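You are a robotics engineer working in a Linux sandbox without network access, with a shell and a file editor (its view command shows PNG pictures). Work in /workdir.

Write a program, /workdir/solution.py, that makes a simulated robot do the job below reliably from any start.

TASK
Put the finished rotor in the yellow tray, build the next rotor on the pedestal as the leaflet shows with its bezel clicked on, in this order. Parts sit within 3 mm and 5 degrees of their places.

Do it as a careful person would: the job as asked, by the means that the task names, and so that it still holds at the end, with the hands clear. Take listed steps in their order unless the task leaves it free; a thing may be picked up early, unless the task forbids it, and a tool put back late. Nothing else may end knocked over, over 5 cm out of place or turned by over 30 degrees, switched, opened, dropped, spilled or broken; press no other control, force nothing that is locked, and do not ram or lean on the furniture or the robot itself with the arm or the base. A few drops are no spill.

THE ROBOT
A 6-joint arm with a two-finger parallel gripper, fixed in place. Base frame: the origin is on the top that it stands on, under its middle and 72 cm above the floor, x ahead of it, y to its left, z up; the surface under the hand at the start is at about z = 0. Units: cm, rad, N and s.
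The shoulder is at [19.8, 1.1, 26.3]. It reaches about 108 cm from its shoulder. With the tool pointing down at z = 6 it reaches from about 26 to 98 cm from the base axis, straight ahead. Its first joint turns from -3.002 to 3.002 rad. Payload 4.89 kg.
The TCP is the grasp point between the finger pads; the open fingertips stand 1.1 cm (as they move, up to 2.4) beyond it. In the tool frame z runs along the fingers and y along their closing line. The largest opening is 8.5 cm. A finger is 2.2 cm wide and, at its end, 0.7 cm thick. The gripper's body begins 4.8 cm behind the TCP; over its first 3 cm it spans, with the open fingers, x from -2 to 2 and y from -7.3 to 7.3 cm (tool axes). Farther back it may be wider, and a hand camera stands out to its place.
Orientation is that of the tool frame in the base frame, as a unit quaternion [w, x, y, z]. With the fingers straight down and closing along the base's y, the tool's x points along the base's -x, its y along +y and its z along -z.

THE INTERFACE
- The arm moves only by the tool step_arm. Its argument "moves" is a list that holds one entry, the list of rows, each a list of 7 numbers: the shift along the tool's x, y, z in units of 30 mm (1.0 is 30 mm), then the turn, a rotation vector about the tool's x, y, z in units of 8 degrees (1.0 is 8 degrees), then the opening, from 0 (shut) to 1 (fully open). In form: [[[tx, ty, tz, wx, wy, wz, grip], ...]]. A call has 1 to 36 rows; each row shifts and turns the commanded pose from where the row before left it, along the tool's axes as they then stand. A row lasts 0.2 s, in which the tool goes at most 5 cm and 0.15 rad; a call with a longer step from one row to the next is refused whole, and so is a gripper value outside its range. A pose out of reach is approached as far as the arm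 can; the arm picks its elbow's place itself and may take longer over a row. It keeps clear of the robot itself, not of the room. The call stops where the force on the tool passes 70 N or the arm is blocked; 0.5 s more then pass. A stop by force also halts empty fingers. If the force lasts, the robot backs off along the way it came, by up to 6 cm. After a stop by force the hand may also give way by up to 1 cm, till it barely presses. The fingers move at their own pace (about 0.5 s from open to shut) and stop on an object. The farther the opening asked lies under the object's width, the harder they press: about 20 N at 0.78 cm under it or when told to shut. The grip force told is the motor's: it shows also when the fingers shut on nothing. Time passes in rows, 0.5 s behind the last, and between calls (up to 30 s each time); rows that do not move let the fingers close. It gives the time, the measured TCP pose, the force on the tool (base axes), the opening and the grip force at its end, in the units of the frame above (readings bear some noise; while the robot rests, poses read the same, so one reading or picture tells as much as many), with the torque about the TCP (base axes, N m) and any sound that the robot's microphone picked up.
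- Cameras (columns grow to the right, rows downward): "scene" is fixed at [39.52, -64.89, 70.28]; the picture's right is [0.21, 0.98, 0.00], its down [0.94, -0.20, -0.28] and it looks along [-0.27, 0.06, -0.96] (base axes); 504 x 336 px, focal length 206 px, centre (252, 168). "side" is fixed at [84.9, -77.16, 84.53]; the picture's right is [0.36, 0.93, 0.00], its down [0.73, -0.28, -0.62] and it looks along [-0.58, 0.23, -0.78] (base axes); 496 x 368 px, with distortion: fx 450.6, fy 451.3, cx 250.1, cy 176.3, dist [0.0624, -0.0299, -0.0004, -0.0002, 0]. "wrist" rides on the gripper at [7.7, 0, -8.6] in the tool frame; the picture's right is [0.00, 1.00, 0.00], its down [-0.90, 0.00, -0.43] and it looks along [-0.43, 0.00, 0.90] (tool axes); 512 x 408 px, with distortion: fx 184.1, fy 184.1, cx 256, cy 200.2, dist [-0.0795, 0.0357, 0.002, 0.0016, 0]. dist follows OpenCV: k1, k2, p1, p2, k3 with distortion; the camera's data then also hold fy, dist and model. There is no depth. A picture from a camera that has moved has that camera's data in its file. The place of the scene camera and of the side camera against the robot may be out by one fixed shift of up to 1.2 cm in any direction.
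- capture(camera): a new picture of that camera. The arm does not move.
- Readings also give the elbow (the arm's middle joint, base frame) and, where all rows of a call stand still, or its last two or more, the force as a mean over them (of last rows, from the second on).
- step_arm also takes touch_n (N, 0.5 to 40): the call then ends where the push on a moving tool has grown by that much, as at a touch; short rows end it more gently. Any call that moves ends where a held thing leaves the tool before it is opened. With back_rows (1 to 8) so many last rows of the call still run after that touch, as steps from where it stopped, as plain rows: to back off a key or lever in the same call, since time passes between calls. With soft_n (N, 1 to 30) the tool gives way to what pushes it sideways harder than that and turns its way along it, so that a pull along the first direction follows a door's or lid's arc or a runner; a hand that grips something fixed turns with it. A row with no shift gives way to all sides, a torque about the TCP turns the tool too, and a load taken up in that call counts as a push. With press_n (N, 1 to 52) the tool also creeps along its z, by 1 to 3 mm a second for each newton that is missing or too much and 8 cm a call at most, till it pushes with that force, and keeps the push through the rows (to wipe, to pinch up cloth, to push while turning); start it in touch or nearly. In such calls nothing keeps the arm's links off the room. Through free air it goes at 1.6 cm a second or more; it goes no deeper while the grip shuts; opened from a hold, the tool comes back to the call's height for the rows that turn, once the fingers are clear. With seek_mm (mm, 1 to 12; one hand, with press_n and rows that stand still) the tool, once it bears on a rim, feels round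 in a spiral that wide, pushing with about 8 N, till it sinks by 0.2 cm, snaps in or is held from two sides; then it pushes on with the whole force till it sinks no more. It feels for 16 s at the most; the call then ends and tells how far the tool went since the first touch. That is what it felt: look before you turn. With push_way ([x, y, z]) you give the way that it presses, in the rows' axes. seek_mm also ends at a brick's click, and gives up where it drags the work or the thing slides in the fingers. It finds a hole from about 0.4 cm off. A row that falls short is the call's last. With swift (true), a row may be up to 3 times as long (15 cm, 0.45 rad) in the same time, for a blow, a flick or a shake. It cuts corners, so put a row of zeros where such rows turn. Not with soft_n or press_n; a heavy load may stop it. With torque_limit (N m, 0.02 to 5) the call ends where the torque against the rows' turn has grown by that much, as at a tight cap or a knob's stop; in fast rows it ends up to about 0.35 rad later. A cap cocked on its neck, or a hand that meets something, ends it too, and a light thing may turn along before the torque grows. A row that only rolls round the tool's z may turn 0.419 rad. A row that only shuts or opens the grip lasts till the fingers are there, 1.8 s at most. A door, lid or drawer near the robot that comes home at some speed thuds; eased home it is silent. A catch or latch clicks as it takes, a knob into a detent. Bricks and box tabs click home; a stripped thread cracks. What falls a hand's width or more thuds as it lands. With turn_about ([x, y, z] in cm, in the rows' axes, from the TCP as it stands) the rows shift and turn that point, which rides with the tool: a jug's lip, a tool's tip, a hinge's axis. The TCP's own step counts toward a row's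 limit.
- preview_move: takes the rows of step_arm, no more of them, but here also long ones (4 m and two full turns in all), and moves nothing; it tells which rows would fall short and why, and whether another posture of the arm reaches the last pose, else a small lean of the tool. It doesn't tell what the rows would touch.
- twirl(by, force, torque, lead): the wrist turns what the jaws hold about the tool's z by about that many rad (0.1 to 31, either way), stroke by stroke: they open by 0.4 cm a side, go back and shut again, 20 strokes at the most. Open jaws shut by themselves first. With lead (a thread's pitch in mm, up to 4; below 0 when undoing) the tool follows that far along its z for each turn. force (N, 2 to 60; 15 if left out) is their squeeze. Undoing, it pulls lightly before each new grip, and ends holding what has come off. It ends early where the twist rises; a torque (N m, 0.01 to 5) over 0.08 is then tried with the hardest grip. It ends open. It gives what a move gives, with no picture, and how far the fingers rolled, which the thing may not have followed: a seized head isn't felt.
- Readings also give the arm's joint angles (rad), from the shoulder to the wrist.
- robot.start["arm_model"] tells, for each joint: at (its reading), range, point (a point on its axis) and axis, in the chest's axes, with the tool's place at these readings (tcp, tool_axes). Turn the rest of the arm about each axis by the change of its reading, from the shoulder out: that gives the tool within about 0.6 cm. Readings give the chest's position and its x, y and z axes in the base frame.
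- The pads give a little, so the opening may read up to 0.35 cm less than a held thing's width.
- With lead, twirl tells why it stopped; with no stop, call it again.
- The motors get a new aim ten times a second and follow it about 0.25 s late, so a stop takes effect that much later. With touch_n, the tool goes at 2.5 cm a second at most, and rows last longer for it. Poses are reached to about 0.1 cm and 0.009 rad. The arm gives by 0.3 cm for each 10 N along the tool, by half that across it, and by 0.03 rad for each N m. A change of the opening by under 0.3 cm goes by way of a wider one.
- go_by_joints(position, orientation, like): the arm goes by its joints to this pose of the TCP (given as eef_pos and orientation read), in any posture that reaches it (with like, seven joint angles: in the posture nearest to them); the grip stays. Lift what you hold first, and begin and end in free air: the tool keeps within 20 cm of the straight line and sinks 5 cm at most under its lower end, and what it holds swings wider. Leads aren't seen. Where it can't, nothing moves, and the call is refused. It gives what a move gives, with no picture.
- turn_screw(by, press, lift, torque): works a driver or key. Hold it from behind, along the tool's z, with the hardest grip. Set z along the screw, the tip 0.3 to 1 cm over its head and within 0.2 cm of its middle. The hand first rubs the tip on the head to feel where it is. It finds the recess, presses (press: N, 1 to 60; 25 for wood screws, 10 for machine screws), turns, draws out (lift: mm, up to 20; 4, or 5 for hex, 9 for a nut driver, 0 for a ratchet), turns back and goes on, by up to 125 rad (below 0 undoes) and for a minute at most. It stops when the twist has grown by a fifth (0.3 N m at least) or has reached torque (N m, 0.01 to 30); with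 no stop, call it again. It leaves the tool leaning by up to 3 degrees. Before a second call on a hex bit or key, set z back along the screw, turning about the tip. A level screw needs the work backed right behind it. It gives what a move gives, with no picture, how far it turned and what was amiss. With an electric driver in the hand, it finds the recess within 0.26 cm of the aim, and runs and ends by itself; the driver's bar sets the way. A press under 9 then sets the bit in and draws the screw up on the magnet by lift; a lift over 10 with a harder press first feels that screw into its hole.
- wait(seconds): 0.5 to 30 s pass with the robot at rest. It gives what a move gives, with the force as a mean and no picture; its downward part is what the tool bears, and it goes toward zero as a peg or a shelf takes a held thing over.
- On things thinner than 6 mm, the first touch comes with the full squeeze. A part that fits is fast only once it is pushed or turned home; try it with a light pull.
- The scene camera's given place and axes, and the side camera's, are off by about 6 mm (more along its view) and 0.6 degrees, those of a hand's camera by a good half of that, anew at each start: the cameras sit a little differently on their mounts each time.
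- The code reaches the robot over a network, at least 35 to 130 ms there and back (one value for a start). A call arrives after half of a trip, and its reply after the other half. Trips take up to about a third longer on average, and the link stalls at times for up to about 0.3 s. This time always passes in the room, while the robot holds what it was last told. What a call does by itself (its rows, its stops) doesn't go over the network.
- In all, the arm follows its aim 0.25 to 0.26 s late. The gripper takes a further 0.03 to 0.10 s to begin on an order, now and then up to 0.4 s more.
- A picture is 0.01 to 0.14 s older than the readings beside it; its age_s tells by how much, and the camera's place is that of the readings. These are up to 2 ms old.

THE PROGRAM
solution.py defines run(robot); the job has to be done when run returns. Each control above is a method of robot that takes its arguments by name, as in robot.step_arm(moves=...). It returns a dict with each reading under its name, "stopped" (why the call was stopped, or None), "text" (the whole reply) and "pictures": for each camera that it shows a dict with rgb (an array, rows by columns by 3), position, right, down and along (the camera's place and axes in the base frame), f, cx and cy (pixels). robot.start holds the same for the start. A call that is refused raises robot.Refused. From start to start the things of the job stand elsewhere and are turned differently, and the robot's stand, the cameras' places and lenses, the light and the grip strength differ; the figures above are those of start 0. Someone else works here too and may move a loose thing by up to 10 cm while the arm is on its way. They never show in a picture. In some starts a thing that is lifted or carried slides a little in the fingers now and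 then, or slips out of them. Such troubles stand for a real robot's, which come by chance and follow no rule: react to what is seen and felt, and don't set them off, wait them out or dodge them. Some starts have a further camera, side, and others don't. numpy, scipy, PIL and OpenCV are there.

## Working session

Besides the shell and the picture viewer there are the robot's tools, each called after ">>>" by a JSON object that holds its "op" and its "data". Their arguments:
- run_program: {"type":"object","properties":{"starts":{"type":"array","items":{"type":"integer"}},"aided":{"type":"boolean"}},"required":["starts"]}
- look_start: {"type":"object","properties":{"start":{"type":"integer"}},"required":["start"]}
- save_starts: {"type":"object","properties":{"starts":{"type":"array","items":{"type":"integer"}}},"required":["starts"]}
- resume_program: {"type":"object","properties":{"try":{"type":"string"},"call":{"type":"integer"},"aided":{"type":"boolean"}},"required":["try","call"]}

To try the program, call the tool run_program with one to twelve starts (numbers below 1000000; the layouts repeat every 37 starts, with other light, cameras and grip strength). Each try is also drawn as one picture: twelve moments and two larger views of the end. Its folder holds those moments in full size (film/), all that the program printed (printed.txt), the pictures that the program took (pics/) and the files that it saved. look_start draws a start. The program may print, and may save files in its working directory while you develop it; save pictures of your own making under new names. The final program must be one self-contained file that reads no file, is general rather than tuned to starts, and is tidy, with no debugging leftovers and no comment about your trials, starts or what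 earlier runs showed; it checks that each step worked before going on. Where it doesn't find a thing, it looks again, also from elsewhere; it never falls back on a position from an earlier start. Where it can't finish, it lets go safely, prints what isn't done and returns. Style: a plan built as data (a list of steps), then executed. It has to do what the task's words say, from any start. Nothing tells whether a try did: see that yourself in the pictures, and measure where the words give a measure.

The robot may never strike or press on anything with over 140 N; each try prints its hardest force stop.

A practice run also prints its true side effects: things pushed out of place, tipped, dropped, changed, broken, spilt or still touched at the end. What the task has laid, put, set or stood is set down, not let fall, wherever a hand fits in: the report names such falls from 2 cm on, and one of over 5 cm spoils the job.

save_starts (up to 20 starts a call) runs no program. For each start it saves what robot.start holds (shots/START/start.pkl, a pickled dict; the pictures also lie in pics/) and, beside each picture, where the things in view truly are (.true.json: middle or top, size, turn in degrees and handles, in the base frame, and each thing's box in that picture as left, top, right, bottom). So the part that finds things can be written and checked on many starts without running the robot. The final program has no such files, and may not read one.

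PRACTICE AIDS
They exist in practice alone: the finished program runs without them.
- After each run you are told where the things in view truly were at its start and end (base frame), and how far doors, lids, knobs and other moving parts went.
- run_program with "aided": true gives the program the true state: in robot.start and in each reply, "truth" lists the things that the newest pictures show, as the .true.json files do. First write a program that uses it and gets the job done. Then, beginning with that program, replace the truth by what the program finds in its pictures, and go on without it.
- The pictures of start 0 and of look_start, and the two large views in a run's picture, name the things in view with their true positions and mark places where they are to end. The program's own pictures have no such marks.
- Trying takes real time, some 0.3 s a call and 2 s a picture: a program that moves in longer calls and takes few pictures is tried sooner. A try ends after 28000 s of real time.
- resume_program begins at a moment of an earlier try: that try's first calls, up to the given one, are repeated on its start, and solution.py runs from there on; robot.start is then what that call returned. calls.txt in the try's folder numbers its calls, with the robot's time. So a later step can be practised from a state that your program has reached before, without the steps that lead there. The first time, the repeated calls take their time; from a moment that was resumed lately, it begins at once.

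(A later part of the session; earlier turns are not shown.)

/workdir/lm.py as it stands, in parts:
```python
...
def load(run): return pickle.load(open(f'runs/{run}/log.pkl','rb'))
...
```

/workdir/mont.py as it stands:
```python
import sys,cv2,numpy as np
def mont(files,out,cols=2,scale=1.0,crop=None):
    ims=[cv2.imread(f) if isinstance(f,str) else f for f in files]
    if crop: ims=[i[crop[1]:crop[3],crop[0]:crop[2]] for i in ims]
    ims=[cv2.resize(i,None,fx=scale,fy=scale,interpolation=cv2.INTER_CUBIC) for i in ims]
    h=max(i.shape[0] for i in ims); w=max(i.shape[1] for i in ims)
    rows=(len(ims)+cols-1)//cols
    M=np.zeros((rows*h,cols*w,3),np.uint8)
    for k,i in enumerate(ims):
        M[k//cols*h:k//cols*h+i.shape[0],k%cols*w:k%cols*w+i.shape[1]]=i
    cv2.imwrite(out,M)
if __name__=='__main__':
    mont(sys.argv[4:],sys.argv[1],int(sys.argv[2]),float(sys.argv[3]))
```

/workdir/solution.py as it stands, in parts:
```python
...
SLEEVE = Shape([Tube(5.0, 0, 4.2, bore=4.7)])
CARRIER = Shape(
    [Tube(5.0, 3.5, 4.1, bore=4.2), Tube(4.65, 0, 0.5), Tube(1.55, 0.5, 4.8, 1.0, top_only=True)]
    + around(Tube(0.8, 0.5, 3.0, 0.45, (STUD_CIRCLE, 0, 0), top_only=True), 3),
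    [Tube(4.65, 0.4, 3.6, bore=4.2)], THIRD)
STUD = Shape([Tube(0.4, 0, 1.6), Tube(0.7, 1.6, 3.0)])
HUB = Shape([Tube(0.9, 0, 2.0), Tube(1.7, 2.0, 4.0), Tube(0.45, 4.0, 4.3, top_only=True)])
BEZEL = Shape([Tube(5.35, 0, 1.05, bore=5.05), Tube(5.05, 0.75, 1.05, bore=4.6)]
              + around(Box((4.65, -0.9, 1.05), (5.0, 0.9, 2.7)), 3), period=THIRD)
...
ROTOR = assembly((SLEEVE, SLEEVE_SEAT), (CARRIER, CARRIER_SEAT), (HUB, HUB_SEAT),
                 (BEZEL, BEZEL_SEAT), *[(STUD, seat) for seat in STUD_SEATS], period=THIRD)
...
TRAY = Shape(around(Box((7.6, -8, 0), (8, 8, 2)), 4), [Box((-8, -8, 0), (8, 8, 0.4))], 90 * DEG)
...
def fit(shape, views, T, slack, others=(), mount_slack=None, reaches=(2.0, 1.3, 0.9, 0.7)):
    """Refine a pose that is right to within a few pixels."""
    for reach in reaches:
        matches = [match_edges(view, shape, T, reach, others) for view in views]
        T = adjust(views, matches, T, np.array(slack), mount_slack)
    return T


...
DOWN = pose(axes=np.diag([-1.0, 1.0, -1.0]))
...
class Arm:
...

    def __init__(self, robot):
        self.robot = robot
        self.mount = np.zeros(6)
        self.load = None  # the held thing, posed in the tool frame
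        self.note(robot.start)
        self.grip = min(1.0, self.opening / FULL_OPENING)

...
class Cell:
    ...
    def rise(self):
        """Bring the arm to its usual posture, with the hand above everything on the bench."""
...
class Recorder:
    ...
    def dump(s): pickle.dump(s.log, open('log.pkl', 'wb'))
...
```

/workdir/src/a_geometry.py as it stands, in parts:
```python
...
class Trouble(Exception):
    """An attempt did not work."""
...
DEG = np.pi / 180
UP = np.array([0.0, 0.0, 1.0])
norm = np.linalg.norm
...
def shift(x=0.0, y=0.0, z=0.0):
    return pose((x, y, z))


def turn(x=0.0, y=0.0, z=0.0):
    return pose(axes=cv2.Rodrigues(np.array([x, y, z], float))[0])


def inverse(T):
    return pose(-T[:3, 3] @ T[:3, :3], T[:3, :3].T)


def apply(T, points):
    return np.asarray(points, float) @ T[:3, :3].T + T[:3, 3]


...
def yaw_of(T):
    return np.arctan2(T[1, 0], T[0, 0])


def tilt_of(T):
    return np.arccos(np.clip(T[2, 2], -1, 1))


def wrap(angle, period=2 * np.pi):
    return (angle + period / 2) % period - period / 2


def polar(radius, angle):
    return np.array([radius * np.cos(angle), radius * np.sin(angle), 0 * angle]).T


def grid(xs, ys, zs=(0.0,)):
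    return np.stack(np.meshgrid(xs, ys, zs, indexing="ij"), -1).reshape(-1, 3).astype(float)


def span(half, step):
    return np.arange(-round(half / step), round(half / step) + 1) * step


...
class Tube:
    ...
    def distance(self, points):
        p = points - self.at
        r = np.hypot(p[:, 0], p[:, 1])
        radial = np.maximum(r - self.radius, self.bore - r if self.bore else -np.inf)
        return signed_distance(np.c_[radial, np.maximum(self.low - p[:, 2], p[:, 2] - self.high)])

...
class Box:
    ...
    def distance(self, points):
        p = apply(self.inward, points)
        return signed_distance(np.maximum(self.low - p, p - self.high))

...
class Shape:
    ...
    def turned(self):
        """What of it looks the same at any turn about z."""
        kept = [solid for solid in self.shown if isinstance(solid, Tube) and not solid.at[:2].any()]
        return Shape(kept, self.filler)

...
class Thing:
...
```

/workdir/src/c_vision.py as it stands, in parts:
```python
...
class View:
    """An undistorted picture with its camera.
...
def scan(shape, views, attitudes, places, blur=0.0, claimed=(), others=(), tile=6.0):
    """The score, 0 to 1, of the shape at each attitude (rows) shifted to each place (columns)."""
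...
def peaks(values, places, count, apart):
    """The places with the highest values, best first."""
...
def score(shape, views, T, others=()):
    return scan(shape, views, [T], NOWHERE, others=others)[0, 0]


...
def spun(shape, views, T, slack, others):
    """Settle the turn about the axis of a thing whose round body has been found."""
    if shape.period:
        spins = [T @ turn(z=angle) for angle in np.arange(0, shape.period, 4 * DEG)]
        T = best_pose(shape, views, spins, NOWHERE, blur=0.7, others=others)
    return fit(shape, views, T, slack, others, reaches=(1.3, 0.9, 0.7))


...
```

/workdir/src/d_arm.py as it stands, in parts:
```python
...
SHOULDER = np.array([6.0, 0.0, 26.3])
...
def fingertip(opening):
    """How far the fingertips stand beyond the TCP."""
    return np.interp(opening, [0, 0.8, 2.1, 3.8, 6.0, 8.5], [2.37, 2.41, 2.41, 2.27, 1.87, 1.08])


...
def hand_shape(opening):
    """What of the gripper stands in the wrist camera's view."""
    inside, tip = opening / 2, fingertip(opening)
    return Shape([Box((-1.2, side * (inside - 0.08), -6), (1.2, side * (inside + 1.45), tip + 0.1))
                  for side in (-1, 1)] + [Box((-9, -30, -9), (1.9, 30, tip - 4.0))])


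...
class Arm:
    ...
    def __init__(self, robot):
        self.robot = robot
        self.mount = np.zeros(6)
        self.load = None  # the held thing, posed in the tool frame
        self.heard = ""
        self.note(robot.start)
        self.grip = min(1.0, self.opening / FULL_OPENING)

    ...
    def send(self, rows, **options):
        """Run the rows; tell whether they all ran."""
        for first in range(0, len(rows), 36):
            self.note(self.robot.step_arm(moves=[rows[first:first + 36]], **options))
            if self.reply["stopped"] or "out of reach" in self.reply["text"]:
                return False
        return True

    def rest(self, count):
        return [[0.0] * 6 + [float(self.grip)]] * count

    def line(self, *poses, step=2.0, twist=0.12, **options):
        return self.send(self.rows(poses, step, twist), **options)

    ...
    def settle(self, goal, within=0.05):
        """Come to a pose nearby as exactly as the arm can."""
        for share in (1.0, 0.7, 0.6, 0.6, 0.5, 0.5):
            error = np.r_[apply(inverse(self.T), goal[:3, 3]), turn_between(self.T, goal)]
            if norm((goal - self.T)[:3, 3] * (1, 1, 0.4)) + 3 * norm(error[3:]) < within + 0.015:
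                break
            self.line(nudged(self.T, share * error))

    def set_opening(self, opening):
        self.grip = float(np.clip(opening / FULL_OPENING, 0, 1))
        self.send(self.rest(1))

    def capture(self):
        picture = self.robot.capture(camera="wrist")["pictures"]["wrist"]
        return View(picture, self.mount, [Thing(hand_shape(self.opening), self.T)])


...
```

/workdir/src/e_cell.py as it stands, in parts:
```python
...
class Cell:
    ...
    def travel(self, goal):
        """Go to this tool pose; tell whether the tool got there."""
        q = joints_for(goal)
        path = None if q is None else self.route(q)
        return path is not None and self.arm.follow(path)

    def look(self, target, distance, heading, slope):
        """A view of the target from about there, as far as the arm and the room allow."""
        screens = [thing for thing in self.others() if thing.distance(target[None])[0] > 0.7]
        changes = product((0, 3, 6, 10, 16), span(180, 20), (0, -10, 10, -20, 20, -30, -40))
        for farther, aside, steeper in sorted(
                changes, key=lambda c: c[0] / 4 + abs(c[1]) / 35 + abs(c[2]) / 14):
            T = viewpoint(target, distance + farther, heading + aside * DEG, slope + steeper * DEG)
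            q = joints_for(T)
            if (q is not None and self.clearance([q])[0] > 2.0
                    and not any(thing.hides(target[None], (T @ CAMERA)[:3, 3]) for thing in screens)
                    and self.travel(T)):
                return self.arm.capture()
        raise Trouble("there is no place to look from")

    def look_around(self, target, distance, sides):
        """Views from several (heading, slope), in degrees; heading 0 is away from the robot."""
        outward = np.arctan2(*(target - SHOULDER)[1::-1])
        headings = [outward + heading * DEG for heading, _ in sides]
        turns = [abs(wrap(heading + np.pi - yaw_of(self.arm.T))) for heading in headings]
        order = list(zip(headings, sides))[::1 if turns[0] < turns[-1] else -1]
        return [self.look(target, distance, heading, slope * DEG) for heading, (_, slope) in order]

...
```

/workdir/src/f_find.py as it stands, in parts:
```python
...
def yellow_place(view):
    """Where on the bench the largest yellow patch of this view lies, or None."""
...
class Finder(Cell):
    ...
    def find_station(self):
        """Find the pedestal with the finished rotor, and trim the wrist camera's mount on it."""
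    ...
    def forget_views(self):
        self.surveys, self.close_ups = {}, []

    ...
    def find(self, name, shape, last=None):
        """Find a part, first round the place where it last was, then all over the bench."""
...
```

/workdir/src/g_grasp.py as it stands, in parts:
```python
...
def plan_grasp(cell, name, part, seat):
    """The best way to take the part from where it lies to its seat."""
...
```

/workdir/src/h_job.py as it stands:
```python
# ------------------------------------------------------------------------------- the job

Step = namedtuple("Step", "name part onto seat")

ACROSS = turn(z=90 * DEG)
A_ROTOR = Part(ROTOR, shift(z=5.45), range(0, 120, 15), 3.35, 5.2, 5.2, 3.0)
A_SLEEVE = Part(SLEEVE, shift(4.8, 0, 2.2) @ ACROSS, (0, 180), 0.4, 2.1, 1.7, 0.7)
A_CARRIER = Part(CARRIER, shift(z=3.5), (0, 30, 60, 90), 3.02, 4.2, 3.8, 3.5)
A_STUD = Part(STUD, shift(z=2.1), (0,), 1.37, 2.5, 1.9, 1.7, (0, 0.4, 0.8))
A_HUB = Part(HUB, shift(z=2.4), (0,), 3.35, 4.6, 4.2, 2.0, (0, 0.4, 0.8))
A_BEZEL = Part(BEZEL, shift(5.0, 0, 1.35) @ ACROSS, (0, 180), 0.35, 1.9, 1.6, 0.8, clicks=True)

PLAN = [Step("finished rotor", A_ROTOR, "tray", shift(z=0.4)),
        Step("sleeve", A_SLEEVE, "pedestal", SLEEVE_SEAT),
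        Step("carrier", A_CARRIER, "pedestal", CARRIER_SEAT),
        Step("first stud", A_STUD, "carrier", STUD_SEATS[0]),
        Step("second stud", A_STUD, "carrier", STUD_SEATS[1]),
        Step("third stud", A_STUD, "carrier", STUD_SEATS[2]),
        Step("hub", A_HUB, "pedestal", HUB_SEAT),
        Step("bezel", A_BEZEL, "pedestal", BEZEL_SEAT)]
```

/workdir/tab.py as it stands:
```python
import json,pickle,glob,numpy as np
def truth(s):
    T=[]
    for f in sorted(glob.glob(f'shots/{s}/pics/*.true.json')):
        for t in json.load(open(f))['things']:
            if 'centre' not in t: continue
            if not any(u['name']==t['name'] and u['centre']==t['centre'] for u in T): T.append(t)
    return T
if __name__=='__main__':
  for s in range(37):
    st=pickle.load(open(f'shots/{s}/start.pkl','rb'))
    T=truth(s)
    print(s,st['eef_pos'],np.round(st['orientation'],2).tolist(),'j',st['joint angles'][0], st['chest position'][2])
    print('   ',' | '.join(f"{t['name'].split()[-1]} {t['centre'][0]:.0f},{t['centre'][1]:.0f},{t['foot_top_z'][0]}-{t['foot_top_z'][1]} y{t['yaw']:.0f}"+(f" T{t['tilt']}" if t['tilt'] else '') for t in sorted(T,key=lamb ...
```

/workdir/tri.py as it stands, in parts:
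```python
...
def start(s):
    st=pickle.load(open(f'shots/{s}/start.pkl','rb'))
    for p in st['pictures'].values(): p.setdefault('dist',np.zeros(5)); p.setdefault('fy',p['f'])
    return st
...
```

```bash
cd /workdir; export OMP_NUM_THREADS=1 OPENBLAS_NUM_THREADS=1; (timeout 500 python3 t16.py $(seq 0 2 36) > tmp/p0.txt 2>&1 &  timeout 500 python3 t16.py $(seq 1 2 36) > tmp/p1.txt 2>&1; wait); sort -n tmp/p0.txt tmp/p1.txt | sed 's/ p0\/0//g; s/ s0 / /g; s/ t[0-4]\b//g'
```

```text
0 fin c0.0 | sle c0.7 | car c3.1 p40/40 | fir c2.2 s0.8 | sec c2.2 s0.8 | thi c3.6 p20/20 s0.4 | hub c0.9 | bez c0.2
1 fin c0.0 | sle c1.1 p20/20 | car c0.0 | fir c2.2 s0.8 | sec c2.2 s0.8 | thi c2.1 p10/10 s0.8 | hub c0.0 | bez c1.3 p10/10
2 fin c0.0 | sle c0.2 | car c0.0 | fir c2.2 s0.8 | sec c2.2 s0.8 | thi c2.5 s0.8 | hub c0.2 | bez c1.1
3 fin c0.0 | sle c0.1 | car c0.0 | fir c2.2 s0.8 | sec c2.2 s0.8 | thi c2.1 p10/10 s0.8 | hub c1.4 p20/20 | bez c0.2
4 fin c0.0 | sle c0.0 | car c0.0 | fir c2.2 s0.8 | sec c2.2 s0.8 | thi c2.1 p10/10 s0.8 | hub c0.8 p10/10 | bez c0.2
5 fin c0.0 | sle c0.0 | car c0.0 | fir c2.2 s0.8 | sec c2.2 s0.8 | thi c2.1 p10/10 s0.8 | hub c0.0 | bez c0.2
6 fin c0.0 | sle c0.0 | car c0.0 | fir c2.4 s0.8 | sec c2.2 s0.8 | thi c2.2 s0.8 | hub c0.6 p10/10 | bez c0.2
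7 fin c0.0 | sle c0.0 | car c0.0 | fir c2.2 s0.8 | sec c2.2 s0.8 | thi FAIL | hub c0.0 | bez c2.4 p20/20
8 fin c0.0 | sle c0.0 | car c0.0 | fir c2.8 p30/30 s0.8 | sec c2.2 s0.8 | thi c2.1 p10/10 s0.8 | hub c4.5 p9/60 | bez c2.8 p40/40
9 fin c0.0 | sle c0.0 | car c0.0 | fir c2.3 p10/10 s0.8 | sec c2.2 s0.8 | thi c2.2 p10/10 s0.8 | hub c0.0 | bez c1.0
10 fin c0.0 | sle c0.0 | car c0.0 | fir c2.3 p10/10 s0.8 | sec c2.7 p20/20 s0.8 | thi c2.1 p10/10 s0.8 | hub c0.0 | bez c2.3 p20/20
11 fin c0.0 | sle c0.0 | car c0.0 | fir c2.8 p30/30 s0.8 | sec c2.9 p31/0 s0.8 | thi c2.1 p10/10 s0.8 | hub c0.0 | bez c3.3 p40/40
12 fin c0.0 | sle c0.0 | car c0.1 | fir c2.2 s0.8 | sec c3.5 p20/20 s0.4 | thi c2.2 p10/10 s0.8 | hub c0.0 | bez c0.1
13 fin c0.0 | sle c0.0 | car c0.0 | fir c2.2 s0.8 | sec c2.3 p10/10 s0.8 | thi c2.2 s0.8 | hub c0.5 | bez c1.6 p10/10
14 fin c0.0 | sle c0.0 | car c1.8 p30/30 | fir c2.2 s0.8 | sec c2.4 p10/10 s0.8 | thi c2.2 p10/10 s0.8 | hub c0.1 | bez c1.0
15 fin c0.0 | sle c0.0 | car c1.9 p30/30 | fir c2.2 s0.8 | sec c2.2 s0.8 | thi c2.1 p10/10 s0.8 | hub c0.0 | bez c2.7 p30/30
16 fin c0.0 | sle c0.0 | car c0.0 | fir c2.2 s0.8 | sec c2.3 s0.8 | thi c2.1 p10/10 s0.8 | hub c0.0 | bez c2.8 p40/40
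17 fin c0.0 | sle c0.0 | car c0.1 | fir c3.5 p20/20 s0.4 | sec c2.2 s0.8 | thi c2.1 p10/10 s0.8 | hub c0.0 | bez c3.0 p30/30
18 fin c0.0 | sle c0.0 | car c0.9 | fir c2.2 s0.8 | sec FAIL | thi c2.6 p20/20 s0.8 | hub c1.6 p30/30 | bez c0.1
19 fin c0.0 | sle c1.3 p30/30 | car c0.0 | fir c2.2 s0.8 | sec c2.7 p20/20 s0.8 | thi c2.1 p10/10 s0.8 | hub c0.1 | bez c2.4 p30/30
20 fin c0.0 | sle c0.0 | car c2.7 p30/30 | fir c2.3 p10/10 s0.8 | sec c2.2 s0.8 | thi c2.5 p20/20 s0.8 | hub c1.3 | bez c0.2
21 fin c0.0 | sle c0.8 | car c0.0 | fir c2.2 s0.8 | sec c2.2 s0.8 | thi c2.1 p10/10 s0.8 | hub c0.0 | bez c1.9 p20/20
22 fin c0.0 | sle c0.0 | car c0.4 | fir c2.2 s0.8 | sec c2.2 s0.8 | thi c2.1 p10/10 s0.8 | hub c0.0 | bez c0.4
23 fin c0.0 | sle c0.5 | car c2.2 p40/40 | fir c2.3 s0.8 | sec c2.3 p10/10 s0.8 | thi c3.6 p20/20 s0.4 | hub c0.0 | bez c0.1
24 fin c0.0 | sle c0.0 | car c0.0 | fir c2.2 s0.8 | sec c2.2 s0.8 | thi c2.1 p10/10 s0.8 | hub c0.0 | bez c4.7 p50/50
25 fin c0.0 | sle c0.4 | car c0.0 | fir c2.2 s0.8 | sec c2.3 s0.8 | thi c2.6 p20/20 s0.8 | hub c0.5 | bez c1.8 p20/20
26 fin c0.0 | sle c0.0 | car c0.6 | fir c2.3 p10/10 s0.8 | sec c2.2 s0.8 | thi c2.1 p10/10 s0.8 | hub c4.8 p33/60 | bez c0.2
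27 fin c0.0 | sle c0.3 | car c0.0 | fir c2.2 s0.8 | sec c2.2 s0.8 | thi c2.1 p10/10 s0.8 | hub c0.0 | bez c2.2 p20/20
28 fin c0.0 | sle c0.0 | car c0.0 | fir c2.2 s0.8 | sec c2.2 s0.8 | thi c3.5 p30/30 s0.8 | hub c0.0 | bez c1.8 p20/20
29 fin c0.0 | sle c0.0 | car c2.8 p30/30 | fir c2.2 s0.8 | sec c3.1 p10/10 s0.8 | thi c2.7 p30/30 s0.8 | bez c0.2
30 fin c0.0 | sle c0.3 | car c0.0 | fir c2.2 s0.8 | sec c2.2 s0.8 | thi c2.1 p10/10 s0.8 | hub c0.0 | bez c1.3 p10/10
31 fin c0.0 | sle c0.5 | car c1.0 p20/20 | fir c2.8 p30/30 s0.8 | sec c2.2 s0.8 | thi c2.2 s0.8 | hub c0.0 | bez c0.2
32 fin c0.0 | sle c0.5 | car c0.0 | fir c2.7 p20/20 s0.8 | sec c2.2 s0.8 | thi c2.1 p10/10 s0.8 | hub c0.1 | bez c3.4 p40/40
33 fin c0.0 | sle c1.3 p30/30 | car c0.0 | fir c2.2 s0.8 | sec c3.4 p20/20 s0.4 | thi c2.2 p10/10 s0.8 | hub c0.0 | bez c0.1
34 fin c0.0 | sle c0.0 | car c0.0 | fir c2.9 p30/30 s0.8 | sec c2.2 s0.8 | thi c3.3 p20/20 s0.4 | hub c3.5 p39/30 | bez c0.3
35 fin c0.0 | sle c0.4 | car c1.2 p20/20 | fir c2.2 s0.8 | sec c2.2 s0.8 | thi c2.2 p10/10 s0.8 | hub c0.0 | bez c0.2
36 fin c0.0 | sle c0.3 | car c0.1 | fir c2.2 s0.8 | sec c2.2 s0.8 | thi c2.1 p10/10 s0.8 | hub c0.0 | bez c1.7 p20/20
```

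```bash
cd /workdir; cat >> src/h_job.py <<'EOF'

# A held part's slack, about its place between the pads: fresh in the hand, and once lifted.
GRIPPED = np.array([0.3, 0.05, 0.06, 0.03, 0.06, 0.03])
CARRIED = np.array([0.1, 0.05, 0.4, 0.03, 0.15, 0.03])
SEATED = np.array([0.3, 0.3, 0.3, 0.03, 0.03, 0.1])
PROBES = [np.zeros(3)] * 2 + [polar(r, a * DEG) for r in (0.2, 0.4) for a in (0, 180, 90, 270)]
ATTEMPTS = 6


class Builder(Finder):
    """Carries out the steps of the plan."""

    def go(self, tool):
        if not self.travel(tool):
            self.check_hold()
            raise Trouble("the hand did not get there")

    def check_hold(self):
        """Make sure that what was gripped is still between the fingers."""
        arm = self.arm
        if arm.load and abs(arm.opening - arm.width) > 0.2:
            arm.load = None
            raise Trouble("it is not in the hand")

    def measure_load(self, slack):
        """See how the part sits between the fingers, and return the tool in the part's frame."""
        arm = self.arm
        self.check_hold()
        shape, T, views = arm.load.shape, arm.T @ arm.load.T, [arm.capture(past_load=False)]
        pads = arm.T @ shift(z=fingertip(arm.width) - 0.5)
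        pads = pads @ turn(y=np.arctan2(pads[2, 0], pads[2, 2]))
        swings, slides = span(3 * slack[4], 0.04), grid(span(0.8, 0.08), [0], span(3 * slack[2], 0.08))
        attitudes = [pads @ turn(y=swing) @ inverse(pads) @ T for swing in swings]
        places = slides @ pads[:3, :3].T
        scores = scan(shape, views, attitudes, places, 0.6) - 0.006 * (
            (swings[:, None] / slack[4]) ** 2 + ((slides / slack[:3]) ** 2).sum(1))
        row, column = np.unravel_index(scores.argmax(), scores.shape)
        T = shift(*places[column]) @ attitudes[row]
        T = fit(shape, views, T, slack, reaches=(1.5, 1.0, 0.7), pivot=inverse(T) @ pads)
        arm.load.T = inverse(arm.T) @ T
        self.load_score = score(shape, views, T)
        return inverse(arm.load.T)

    def still_there(self, name):
        """Whether a new view shows the thing where it was found."""
        thing, others, views = self.things[name], self.others(name), [self.arm.capture()]
        T = fit(thing.shape, views, thing.T, 0.2 * LEVEL, others)
        self.there_score = score(thing.shape, views, T, others), norm((T - thing.T)[:3, 3])
        return self.there_score[0] > 0.1

    def pick(self, name, part, grasp):
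        arm, tool = self.arm, grasp.pick @ grasp.grip
        arm.set_opening(part.opening)
        self.go(shift(z=HOVER) @ tool)
        if not self.still_there(name):
            raise Trouble("it is no longer where it was")
        arm.settle(shift(z=HOVER) @ tool, 0.1)
        self.forget_views()
        arm.line(shift(z=0.3) @ tool, step=0.45, touch_n=6)
        if arm.T[2, 3] > tool[2, 3] + 0.6:
            raise Trouble("something is in the fingers' way")
        arm.settle(tool)
        arm.set_opening(0)
        arm.load, arm.width = Thing(part.shape, inverse(grasp.grip)), part.width
        self.measure_load(GRIPPED)
        arm.line(shift(z=1) @ tool, step=0.4)
        arm.line(shift(z=HOVER) @ tool, step=1.2)
        self.things[name].T = arm.T @ arm.load.T
        self.measure_load(CARRIED)

    def insert(self, part, seat, short):
        """Lower the held part until it is `short` of its seat; where it bears on a rim, try beside."""
        arm = self.arm
        self.go(shift(z=part.entry + 3) @ seat @ inverse(arm.load.T))
        for probe in PROBES:
            grip = self.measure_load(CARRIED)
            tool = shift(*probe) @ seat @ grip
            arm.line(shift(z=part.entry + 0.4) @ tool, step=1.0)
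            arm.settle(shift(z=part.entry + 0.4) @ tool)
            goal = tool[2, 3] + short
            for touch in (4, 7):
                drop = goal - arm.T[2, 3] - (0 if short else 0.3)
                if drop < -0.05:
                    arm.line(shift(z=drop) @ arm.T, step=0.15, touch_n=touch)
                    self.check_hold()
            self.depth = arm.T[2, 3] - goal
            if self.depth < 0.25 + 0.25 * part.clicks:
                return
            arm.line(shift(z=part.entry + 1.5) @ tool, step=1.0)
        raise Trouble("it does not go in")

    def click(self):
        """Press the held part down until it is heard to click."""
        arm = self.arm
        for force in (8, 12, 16, 22):
            if "snap" not in arm.heard:
                arm.send(arm.rest(8), press_n=force, push_way=(-arm.T[2, :3]).tolist())
        arm.line(shift(z=0.02) @ arm.T)
        if "snap" not in arm.heard:
            raise Trouble("it does not click")

    def let_go(self, part):
        arm = self.arm
        arm.set_opening(part.release)
        arm.load = None
        arm.line(shift(z=2.5) @ arm.T, step=0.8)
        arm.line(shift(z=2.0) @ arm.T)
        self.forget_views()

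    def check_seat(self, name, shape, seat):
        """See that the part sits in its seat, and note its pose there."""
        others = self.others(name)
        self.arm.set_opening(0)
        views = self.look_around(apply(seat, shape.centre), 17, ((-90, 62), (0, 70), (90, 62)))
        T = spun(shape, views, fit(shape.turned(), views, seat, SEATED, others), SEATED, others)
        self.things[name] = Thing(shape, T)
        self.seat_score = score(shape, views, T, others), inverse(seat) @ T
        if score(shape, views, T, others) < LIKELY or norm((T - seat)[:3, 3]) > 0.3:
            raise Trouble("it is not seen in its seat")
        self.things[name].T = seat @ turn(z=wrap(yaw_of(T) - yaw_of(seat), shape.period or 1e-9))

    def free_spots(self, name):
        """Places on the bench with room all round, the best first."""
        places = apply(self.bench, WORK_AREA)[::7]
        room = np.min([thing.distance(places + UP, 14.0) for thing in self.room + self.others(name)], 0)
        merit = (room - 0.3 * np.maximum(abs(norm(places - SHOULDER * (1, 1, 0), axis=1) - 58) - 10, 0)
                 - 0.05 * norm(places - self.things[name].middle, axis=1))
        return [shift(*place) for place in peaks(merit, places, 3, 12)]

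    def move(self, name, part, seat):
        grasp = plan_grasp(self, name, part, seat)
        self.pick(name, part, grasp)
        self.origin = grasp.pick
        thing = self.things.pop(name)
        self.arm.heard = ""
        try:
            self.insert(part, grasp.seat, grasp.short)
            if part.clicks:
                self.click()
        finally:
            self.things[name] = thing
        self.let_go(part)
        thing.T = seat

    def do(self, step):
        name, part = step.name, step.part
        if name not in self.things:
            self.find(name, part.shape)
        seat = self.things[step.onto].T @ step.seat
        if tilt_of(self.things[name].T) > 45 * DEG:
            spot = self.free_spots(name)[0]
            self.move(name, part._replace(entry=0.2, shorts=(0,), clicks=False), spot)
            self.find(name, part.shape, spot[:3, 3])
        self.move(name, part, seat)
        self.check_seat(name, part.shape, seat)
EOF
python3 - <<'EOF'
s=open('/workdir/src/d_arm.py').read()
s=s.replace('''        self.load = None  # the held thing, posed in the tool frame
''','''        self.load, self.width = None, 0  # the held thing, posed in the tool frame, and its width
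''')
s=s.replace('''    def capture(self):
        picture = self.robot.capture(camera="wrist")["pictures"]["wrist"]
        return View(picture, self.mount, [Thing(hand_shape(self.opening), self.T)])
''','''    def capture(self, past_load=True):
        hand = [Thing(hand_shape(self.opening), self.T)]
        if self.load and past_load:
            hand.append(Thing(self.load.shape, self.T @ self.load.T))
        return View(self.robot.capture(camera="wrist")["pictures"]["wrist"], self.mount, hand)
''')
open('/workdir/src/d_arm.py','w').write(s)
EOF
cat > t17.py <<'EOF'
exec(open('dv.py').read())
from tab import truth
for s in range(37):
    st=pickle.load(open(f'shots/{s}/start.pkl','rb')); tr=[t for t in truth(s) if 'tray' in t['name']]
    o=[]
    for c in ('scene','side'):
        if c in st['pictures']:
            p=yellow_place(View(st['pictures'][c]))
            o.append(None if p is None else (round(norm(p[:2]-tr[0]['centre'][:2]),1) if tr else tuple(p[:2].round())))
    print(s,*o,end=' | ')
EOF
python3 t17.py; grep -n "heard" runs/*/printed.txt | head -3 | cut -c1-300
```

```text
0 0.7 0.6 | 1 1.3 0.9 | 2 (np.float64(77.0), np.float64(-28.0)) (np.float64(73.0), np.float64(-26.0)) | 3 (np.float64(80.0), np.float64(-25.0)) (np.float64(79.0), np.float64(-25.0)) | 4 (np.float64(69.0), np.float64(-25.0)) (np.float64(69.0), np.float64(-24.0)) | 5 (np.float64(74.0), np.float64(-22.0)) (np.float64(74.0), np.float64(-22.0)) | 6 (np.float64(75.0), np.float64(-27.0)) (np.float64(75.0), np.float64(-28.0)) | 7 (np.float64(68.0), np.float64(49.0)) (np.float64(68.0), np.float64(49.0)) | 8 (np.float64(85.0), np.float64(-21.0)) (np.float64(83.0), np.float64(-20.0)) | 9 1.2 0.6 | 10 (np.float64(74.0), np.float64(44.0)) (np.float64(74.0), np.float64(44.0)) | 11 (np.float64(20.0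), np.float64(71.0)) (np.float64(20.0), np.float64(69.0)) | 12 1.1 0.1 | 13 (np.float64(75.0), np.float64(-26.0)) (np.float64(75.0), np.float64(-26.0)) | 14 1.1 0.8 | 15 1.0 1.0 | 16 (np.float64(78.0), np.float64(-21.0)) (np.float64(77.0), np.float64(-21.0)) | 17 (np.float64(86.0), np.float64(-22.0)) (np.float64(82.0), np.float64(-20.0)) | 18 (np.float64(37.0), np.float64(-55.0)) (np.float64(37.0), np.float64(-56.0)) | 19 (np.float64(80.0), np.float64(-25.0)) (np.float64(80.0), np.float64(-28.0)) | 20 0.3 0.7 | 21 (np.float64(77.0), np.float64(-18.0)) (np.float64(74.0), np.float64(-21.0)) | 22 0.6 0.6 | 23 1.3 0.9 | 24 (np.float64(92.0), np.float64(-30.0)) (np.float64(88.0), np.float64(-27.0)) | 25 (np.float64(85.0), np.float64(-20.0)) (np.float64(83.0), np.float64(-20.0)) | 26 0.3 0.5 | 27 3.9 0.9 | 28 (np.float64(86.0), np.float64(-19.0)) (np.float64(84.0), np.float64(-20.0)) | 29 (np.float64(38.0), np.float64(-61.0)) (np.float64(39.0), np.float64(-60.0)) | 30 3.2 0.7 | 31 (np.float64(21.0), np.float64(68.0)) (np.float64(22.0), np.float64(68.0)) | 32 (np.float64(87.0), np.float64(-22.0)) (np.float64(83.0), np.float64(-19.0)) | 33 None 0.3 | 34 (np.float64(80.0), np.float64(-20.0)) (np.float64(78.0), np.float64(-20.0)) | 35 1.5 0.5 | 36 None (np.float64(70.0), np.float64(-20.0)) | runs/016_start12/printed.txt:14:press 10 [ 46.43 -22.57  13.33] F [2.01, 4.77, 8.03] T [0.06, -0.12, 0.06] o 0.37 30.7 ['heard: snap'] ['mean force', "joints allow a turn about the tool's z of", 'heard']
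```

```bash
cd /workdir; python3 - <<'EOF'
s=open('src/h_job.py').read()
i=s.index('    def move(self, name, part, seat):')
s=s[:i]+'''    def move(self, name, part, seat):
        """Take the part from where it lies to the seat; if that fails, let go of it safely."""
        arm, grasp = self.arm, plan_grasp(self, name, part, seat)
        try:
            self.pick(name, part, grasp)
            self.insert(part, grasp.seat, grasp.short)
            if part.clicks:
                self.click()
        except Trouble:
            self.give_up(name, part, grasp)
            raise
        self.let_go(part)
        self.things[name] = Thing(part.shape, seat)

    def give_up(self, name, part, grasp):
        """Put a part that is still held back where it came from; note where to seek it."""
        arm = self.arm
        self.things.pop(name, None)
        if arm.load:
            arm.line(shift(z=part.entry + 1) @ arm.T, step=1.0)
            if self.travel(shift(z=HOVER) @ grasp.pick @ grasp.grip):
                arm.line(shift(z=-HOVER - 0.5) @ arm.T, step=0.25, touch_n=4)
        self.last_seen[name] = apply(arm.T, 2 * UP)
        self.let_go(part._replace(release=max(part.release, arm.opening)))

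    def take_stock(self, steps):
        """Find all parts that are still to be fitted, so that the hand can keep clear of them."""
        for step in sorted(steps, key=lambda step: -step.part.shape.size):
            try:
                self.find(step.name, step.part.shape)
            except Trouble:
                continue  # it is sought again when its turn comes

    def attempt(self, step):
        name, part = step.name, step.part
        if name not in self.things:
            self.find(name, part.shape, self.last_seen.get(name))
        seat = self.things[step.onto].T @ step.seat
        if tilt_of(self.things[name].T) > 45 * DEG:
            spot = self.free_spots(name)[0]
            self.move(name, part._replace(entry=0.2, shorts=(0,), clicks=False), spot)
            self.find(name, part.shape, spot[:3, 3])
        self.move(name, part, seat)
        self.check_seat(name, part.shape, seat)

    def carry_out(self, step):
        for _ in range(ATTEMPTS):
            try:
                return self.attempt(step)
            except Trouble as trouble:
                print(f"{step.name}: {trouble}")
        raise Trouble(f"the {step.name} could not be put in place")


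def run(robot):
    builder, to_do = Builder(robot), list(PLAN)
    try:
        builder.rise()
        builder.arm.set_opening(0)
        builder.find_station()
        while to_do:
            builder.carry_out(to_do[0])
            if to_do.pop(0).onto == "tray":
                builder.take_stock(to_do)
    except (Trouble, robot.Refused) as trouble:
        print(f"Stopped: {trouble}. Not done: {', '.join(step.name for step in to_do)}.")
    builder.rise()
'''
s=s.replace('''    def go(self, tool):''','''    def __init__(self, robot):
        super().__init__(robot)
        self.last_seen = {}  # where each part was that has to be found anew

    def go(self, tool):''')
s=s.replace("        self.things[name].T = arm.T @ arm.load.T\n","")
s=s.replace("        self.measure_load(GRIPPED)\n","        arm.heard = \"\"\n        del self.things[name]\n        self.measure_load(GRIPPED)\n")
open('src/h_job.py','w').write(s)
EOF
cat > src/dev.py <<'EOF'


# ---- development recorder
import pickle, time, traceback
np.set_printoptions(suppress=True, linewidth=200, precision=2)
_LOG = open('dev.txt', 'w')
def say(*a, loud=False):
    print(f'[{REC.calls}]', *a, file=_LOG, flush=True)
    if loud: _print(f'[{REC.calls}]', *a)
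_print = print
class Recorder:
    def __init__(s, robot):
        s._r = robot; s.start = robot.start; s.Refused = robot.Refused; s.log = []; s.last = robot.start; s.tag = ''; s.calls = 0; s.truth = robot.start.get('truth'); s.b = None; s.known = {}
    def __getattr__(s, name):
        f = getattr(s._r, name)
        def call(**k):
            rep = f(**k); s.calls += 1
            if name == 'capture':
                pic = {a: b for a, b in rep['pictures'][k['camera']].items() if a != 'rgb'}
                arm = s.b.arm
                s.log.append(dict(pic=pic, cam=k['camera'], eef_pos=s.last['eef_pos'], orientation=s.last['orientation'], opening=s.last['opening'], truth=rep.get('truth'), tag=s.tag, call=s.calls,
                                  mount=arm.mount.copy(), load=None if arm.load is None else arm.load.T.copy(), things={n: t.T.copy() for n, t in s.b.things.items()}))
                s.truth = rep.get('truth')
            elif name != 'preview_move':
                s.last = rep
                st = rep['stopped']
                if st or 'out of reach' in rep['text'] or 'heard' in rep:
                    say('   !', name, (st or '')[:70], rep.get('heard', ''), 'REACH' * ('out of reach' in rep['text']), rep['eef_pos'], rep['ft_force'], rep['opening'], loud=bool(st and 'as much as was asked' not in st))
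            return rep
        return call
def versus(shape, T):
    """estimate minus truth"""
    key = {id(ROTOR): 'rotor', id(SLEEVE): 'sleeve', id(CARRIER): 'carrier', id(STUD): 'stud', id(HUB): 'hub', id(BEZEL): 'bezel', id(TRAY): 'tray'}[id(shape)]
    c = apply(T, shape.centre); tt = [t for e in REC.log[-3:] for t in e['truth'] or [] if key in t['name'] and 'centre' in t][::-1]
    if not tt: return f'at {c} tilt {tilt_of(T)/DEG:.0f}'
    t = min(tt, key=lambda t: round(norm(c - t['centre']) / 2))
    yaw = wrap(yaw_of(T) - (t['yaw'] + 90 * (key in ('carrier', 'rotor'))) * DEG, shape.period) / DEG if shape.period else 0
    return f"at {c} err {c - t['centre']} tilt {tilt_of(T)/DEG:.1f}/{t['tilt']} dyaw {yaw:.1f}"
def hook(cls, name, after):
    f = getattr(cls, name)
    def g(self, *a, **k):
        old, REC.tag = REC.tag, name + ' ' + (a[0] if a and isinstance(a[0], str) else REC.tag.partition(' ')[2])
        try: r = f(self, *a, **k)
        except Trouble as e: say(name, 'TROUBLE', e); raise
        finally: REC.tag = old
        after(self, r, *a); return r
    setattr(cls, name, g)
hook(Builder, 'find_station', lambda s, r: say('station', versus(ROTOR, s.things['finished rotor'].T), 'mount', s.arm.mount * [1, 1, 1, 100, 100, 100], 'rack', (inverse(s.bench) @ s.things['rack'].T)[:2, 3], 'leaf', (inverse(s.bench) @ s.things['leaflet'].T)[:2, 3], 'tray', (inverse(s.bench) @ s.things['tray'].T)[:2, 3]))
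hook(Builder, 'find', lambda s, r, n, sh, *a: say('find', n, versus(sh, s.things[n].T)))
hook(Builder, 'measure_load', lambda s, r, sl: say('  load', 'G' if sl is GRIPPED else 'C', f'{s.load_score:.2f} o{s.arm.opening}', versus(s.arm.load.shape, s.arm.T @ s.arm.load.T), 'inhand', apply(s.arm.load.T, s.arm.load.shape.centre)))
hook(Builder, 'still_there', lambda s, r, n: say('  there', n, np.array(s.there_score), versus(s.things[n].shape, s.things[n].T)))
hook(Builder, 'insert', lambda s, r, *a: say('  inserted depth', round(s.depth, 2)))
hook(Builder, 'check_seat', lambda s, r, n, sh, seat: say('SEAT', n, f'{s.seat_score[0]:.2f}', 'off', s.seat_score[1][:3, 3], f'tilt {tilt_of(s.seat_score[1])/DEG:.1f} yaw {yaw_of(s.seat_score[1])/DEG:.1f}', versus(sh, s.things[n].T)))
_plan, _recognise, _run, _init = plan_grasp, recognise, run, Builder.__init__
def plan_grasp(cell, name, part, seat):
    t = time.time(); g = _plan(cell, name, part, seat)
    say('plan', name, f'cost {g.cost:.1f} tilt {tilt_of(g.pick @ g.grip @ DOWN)/DEG:.0f}/{tilt_of(g.seat @ g.grip @ DOWN)/DEG:.0f} short {g.short} t {time.time() - t:.0f}', 'inhand', apply(inverse(g.grip), part.shape.centre)); return g
def recognise(shape, views, near, radius, others):
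    t = time.time(); r = _recognise(shape, views, near, radius, others); say(f'    rec {r[0]:.2f} t {time.time() - t:.0f}', versus(shape, r[1])); return r
def _i(self, robot): REC.b = self; _init(self, robot)
Builder.__init__ = _i
def run(robot):
    global REC
    REC = Recorder(robot); t = time.time()
    try: _run(REC)
    except Exception: traceback.print_exc(); say(traceback.format_exc())
    pickle.dump(REC.log, open('log.pkl', 'wb')); say('end', REC.last.get('clock'), 'pics', len(REC.log), 'real', round(time.time() - t), loud=True)
EOF
cat > mk.sh <<'EOF'
#!/bin/bash
cd /workdir
if [ "$1" = final ]; then cat src/[a-h]_*.py > solution.py; else cat src/[a-h]_*.py src/dev.py > solution.py; fi
python3 -c "import ast;ast.parse(open('solution.py').read())" && wc -l solution.py
EOF
chmod +x mk.sh; ./mk.sh
```

```text
1337 solution.py
```

>>> {"op": "run_program", "data": {"starts": [5,9,12,0], "aided": true}}

```text
start 5: the program ran to its end; ended at 36 s after 18 calls; force stops 0; side effects: none; picture: runs/023_start5/film.png
truly, at the start (base frame, cm): finished rotor middle [54.0, -26.8, 9.5], turned -180.0 degrees; yellow tray top [74.1, -22.3, 0.4], turned 87.0 degrees; aluminium sleeve middle [52.1, -5.5, 2.1], turned -4.0 degrees; moulded carrier middle [34.7, -35.9, 2.4], turned 163.0 degrees; drive stud middle [63.0, -33.3, 1.5], turned -69.0 degrees; drive stud middle [52.9, -14.1, 1.5], turned -132.0 degrees; drive stud middle [43.9, -43.3, 1.5], turned -109.0 degrees; steel hub middle [57.6, -34.8, 2.2], turned -33.0 degrees; tabbed bezel middle [94.5, -32.7, 1.4], turned -176.0 degrees; leaflet middle [49.6, -58.5, 13.3], turned 178.0 degrees; filter bowl middle [12.0, -37.8, 4.7], turned 180.0 degrees; leaflet middle [-5.0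, -58.2, 13.3], turned 180.0 degrees
truly, at the end (base frame, cm): finished rotor middle [54.0, -26.8, 9.5], turned -180.0 degrees; yellow tray top [74.1, -22.3, 0.4], turned 87.0 degrees; aluminium sleeve middle [52.1, -5.5, 2.1], turned -4.0 degrees; moulded carrier middle [34.7, -35.9, 2.4], turned 163.0 degrees; drive stud middle [63.0, -33.3, 1.5], turned -69.0 degrees; drive stud middle [52.9, -14.1, 1.5], turned -132.0 degrees; drive stud middle [43.9, -43.3, 1.5], turned -109.0 degrees; steel hub middle [57.6, -34.8, 2.2], turned -33.0 degrees; tabbed bezel middle [94.5, -32.7, 1.4], turned -176.0 degrees; leaflet middle [49.6, -58.5, 13.3], turned 178.0 degrees; yellow tray middle [74.1, -22.3, 1.0], turned 87.0 degrees
Stopped: there is no place to look from. Not done: finished rotor, sleeve, carrier, first stud, second stud, third stud, hub, bezel.
[18] end 36.2 pics 8 real 47

start 9: the program ran to its end; ended at 34 s after 18 calls; force stops 0; side effects: none; picture: runs/023_start9/film.png
truly, at the start (base frame, cm): finished rotor middle [54.0, -26.8, 9.5], turned -180.0 degrees; yellow tray top [68.4, -24.8, 0.4], turned 94.0 degrees; aluminium sleeve middle [44.1, -5.8, 2.1], turned -139.0 degrees; moulded carrier middle [34.8, -35.7, 2.4], turned 33.0 degrees; drive stud middle [87.5, -47.0, 1.5], turned 126.0 degrees; drive stud middle [82.7, -33.8, 1.5], turned 29.0 degrees; drive stud middle [46.9, -34.9, 1.5], turned 124.0 degrees; steel hub middle [84.8, -24.7, 2.2], turned 166.0 degrees; tabbed bezel middle [96.9, -30.6, 1.4], turned -101.0 degrees; yellow tray middle [68.4, -24.8, 1.0], turned 94.0 degrees
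truly, at the end (base frame, cm): finished rotor middle [54.0, -26.8, 9.5], turned -180.0 degrees; yellow tray top [68.4, -24.8, 0.4], turned 94.0 degrees; aluminium sleeve middle [44.1, -5.8, 2.1], turned -139.0 degrees; moulded carrier middle [34.8, -35.7, 2.4], turned 33.0 degrees; drive stud middle [87.5, -47.0, 1.5], turned 126.0 degrees; drive stud middle [82.7, -33.8, 1.5], turned 29.0 degrees; drive stud middle [46.9, -34.9, 1.5], turned 124.0 degrees; steel hub middle [84.8, -24.7, 2.2], turned 166.0 degrees; tabbed bezel middle [96.9, -30.6, 1.4], turned -101.0 degrees; yellow tray middle [68.4, -24.8, 1.0], turned 94.0 degrees; leaflet middle [62.5, -55.2, 13.3], turned 180.0 degrees
Stopped: there is no place to look from. Not done: finished rotor, sleeve, carrier, first stud, second stud, third stud, hub, bezel.
[18] end 34.4 pics 8 real 45

start 12: the program ran to its end; ended at 34 s after 18 calls; force stops 0; side effects: none; picture: runs/023_start12/film.png
truly, at the start (base frame, cm): finished rotor middle [44.0, -26.8, 9.5], turned -180.0 degrees; yellow tray top [62.0, -21.4, 0.4], turned 54.0 degrees; aluminium sleeve middle [30.8, -41.3, 2.1], turned 91.0 degrees; moulded carrier middle [17.0, -45.6, 2.4], turned 44.0 degrees; drive stud middle [72.0, -36.4, 1.5], turned -89.0 degrees; drive stud middle [65.4, -38.1, 1.5], turned 77.0 degrees; drive stud middle [73.1, -45.7, 1.5], turned -25.0 degrees; steel hub middle [43.2, -42.2, 2.2], turned 175.0 degrees; tabbed bezel middle [82.6, -27.7, 1.4], turned -156.0 degrees; yellow tray middle [62.0, -21.4, 1.0], turned 54.0 degrees
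truly, at the end (base frame, cm): finished rotor middle [44.0, -26.8, 9.5], turned -180.0 degrees; yellow tray top [62.0, -21.4, 0.4], turned 54.0 degrees; aluminium sleeve middle [30.8, -41.3, 2.1], turned 91.0 degrees; moulded carrier middle [17.0, -45.6, 2.4], turned 44.0 degrees; drive stud middle [72.0, -36.4, 1.5], turned -89.0 degrees; drive stud middle [65.4, -38.1, 1.5], turned 77.0 degrees; drive stud middle [73.1, -45.7, 1.5], turned -25.0 degrees; steel hub middle [43.2, -42.2, 2.2], turned 175.0 degrees; tabbed bezel middle [82.6, -27.7, 1.4], turned -156.0 degrees; leaflet middle [48.0, -58.2, 13.3], turned 180.0 degrees; yellow tray middle [62.0, -21.4, 1.0], turned 54.0 degrees
Stopped: there is no place to look from. Not done: finished rotor, sleeve, carrier, first stud, second stud, third stud, hub, bezel.
[18] end 34.4 pics 8 real 43

start 0: the program ran to its end; ended at 36 s after 18 calls; force stops 0; side effects: none; picture: runs/023_start0/film.png
truly, at the start (base frame, cm): finished rotor middle [19.2, -50.1, 9.5], turned 135.0 degrees; yellow tray top [35.1, -57.0, 0.4], turned 82.0 degrees; aluminium sleeve middle [23.6, -28.2, 2.1], turned 30.0 degrees; moulded carrier middle [-5.9, -38.7, 2.4], turned -13.0 degrees; drive stud middle [53.9, -70.9, 1.5], turned -165.0 degrees; drive stud middle [28.1, -42.7, 1.5], turned -168.0 degrees; drive stud middle [17.1, -72.1, 1.5], turned 94.0 degrees; steel hub middle [8.8, -58.2, 2.2], turned 95.0 degrees; tabbed bezel middle [36.7, -87.7, 1.4], turned -56.0 degrees; yellow tray middle [35.1, -57.0, 1.0], turned 82.0 degrees
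truly, at the end (base frame, cm): finished rotor middle [19.2, -50.1, 9.5], turned 135.0 degrees; yellow tray top [35.1, -57.0, 0.4], turned 82.0 degrees; aluminium sleeve middle [23.6, -28.2, 2.1], turned 30.0 degrees; moulded carrier middle [-5.9, -38.7, 2.4], turned -13.0 degrees; drive stud middle [53.9, -70.9, 1.5], turned -165.0 degrees; drive stud middle [28.1, -42.7, 1.5], turned -168.0 degrees; drive stud middle [17.1, -72.1, 1.5], turned 94.0 degrees; steel hub middle [8.8, -58.2, 2.2], turned 95.0 degrees; tabbed bezel middle [36.7, -87.7, 1.4], turned -56.0 degrees; yellow tray middle [35.1, -57.0, 1.0], turned 82.0 degrees; leaflet middle [-0.9, -75.1, 13.3], turned 136.0 degrees
Stopped: there is no place to look from. Not done: finished rotor, sleeve, carrier, first stud, second stud, third stud, hub, bezel.
[18] end 35.8 pics 8 real 45
```

```bash
cd /workdir; sed -i 's/screens = \[thing for thing in self.others() if thing.distance(target\[None\])\[0\] > 0.7\]/screens = [thing for thing in self.others() if norm((thing.middle - target)[:2]) > 4\n                   and thing.distance(target[None])[0] > 0.7]/' src/e_cell.py; ./mk.sh
```

```text
1338 solution.py
```

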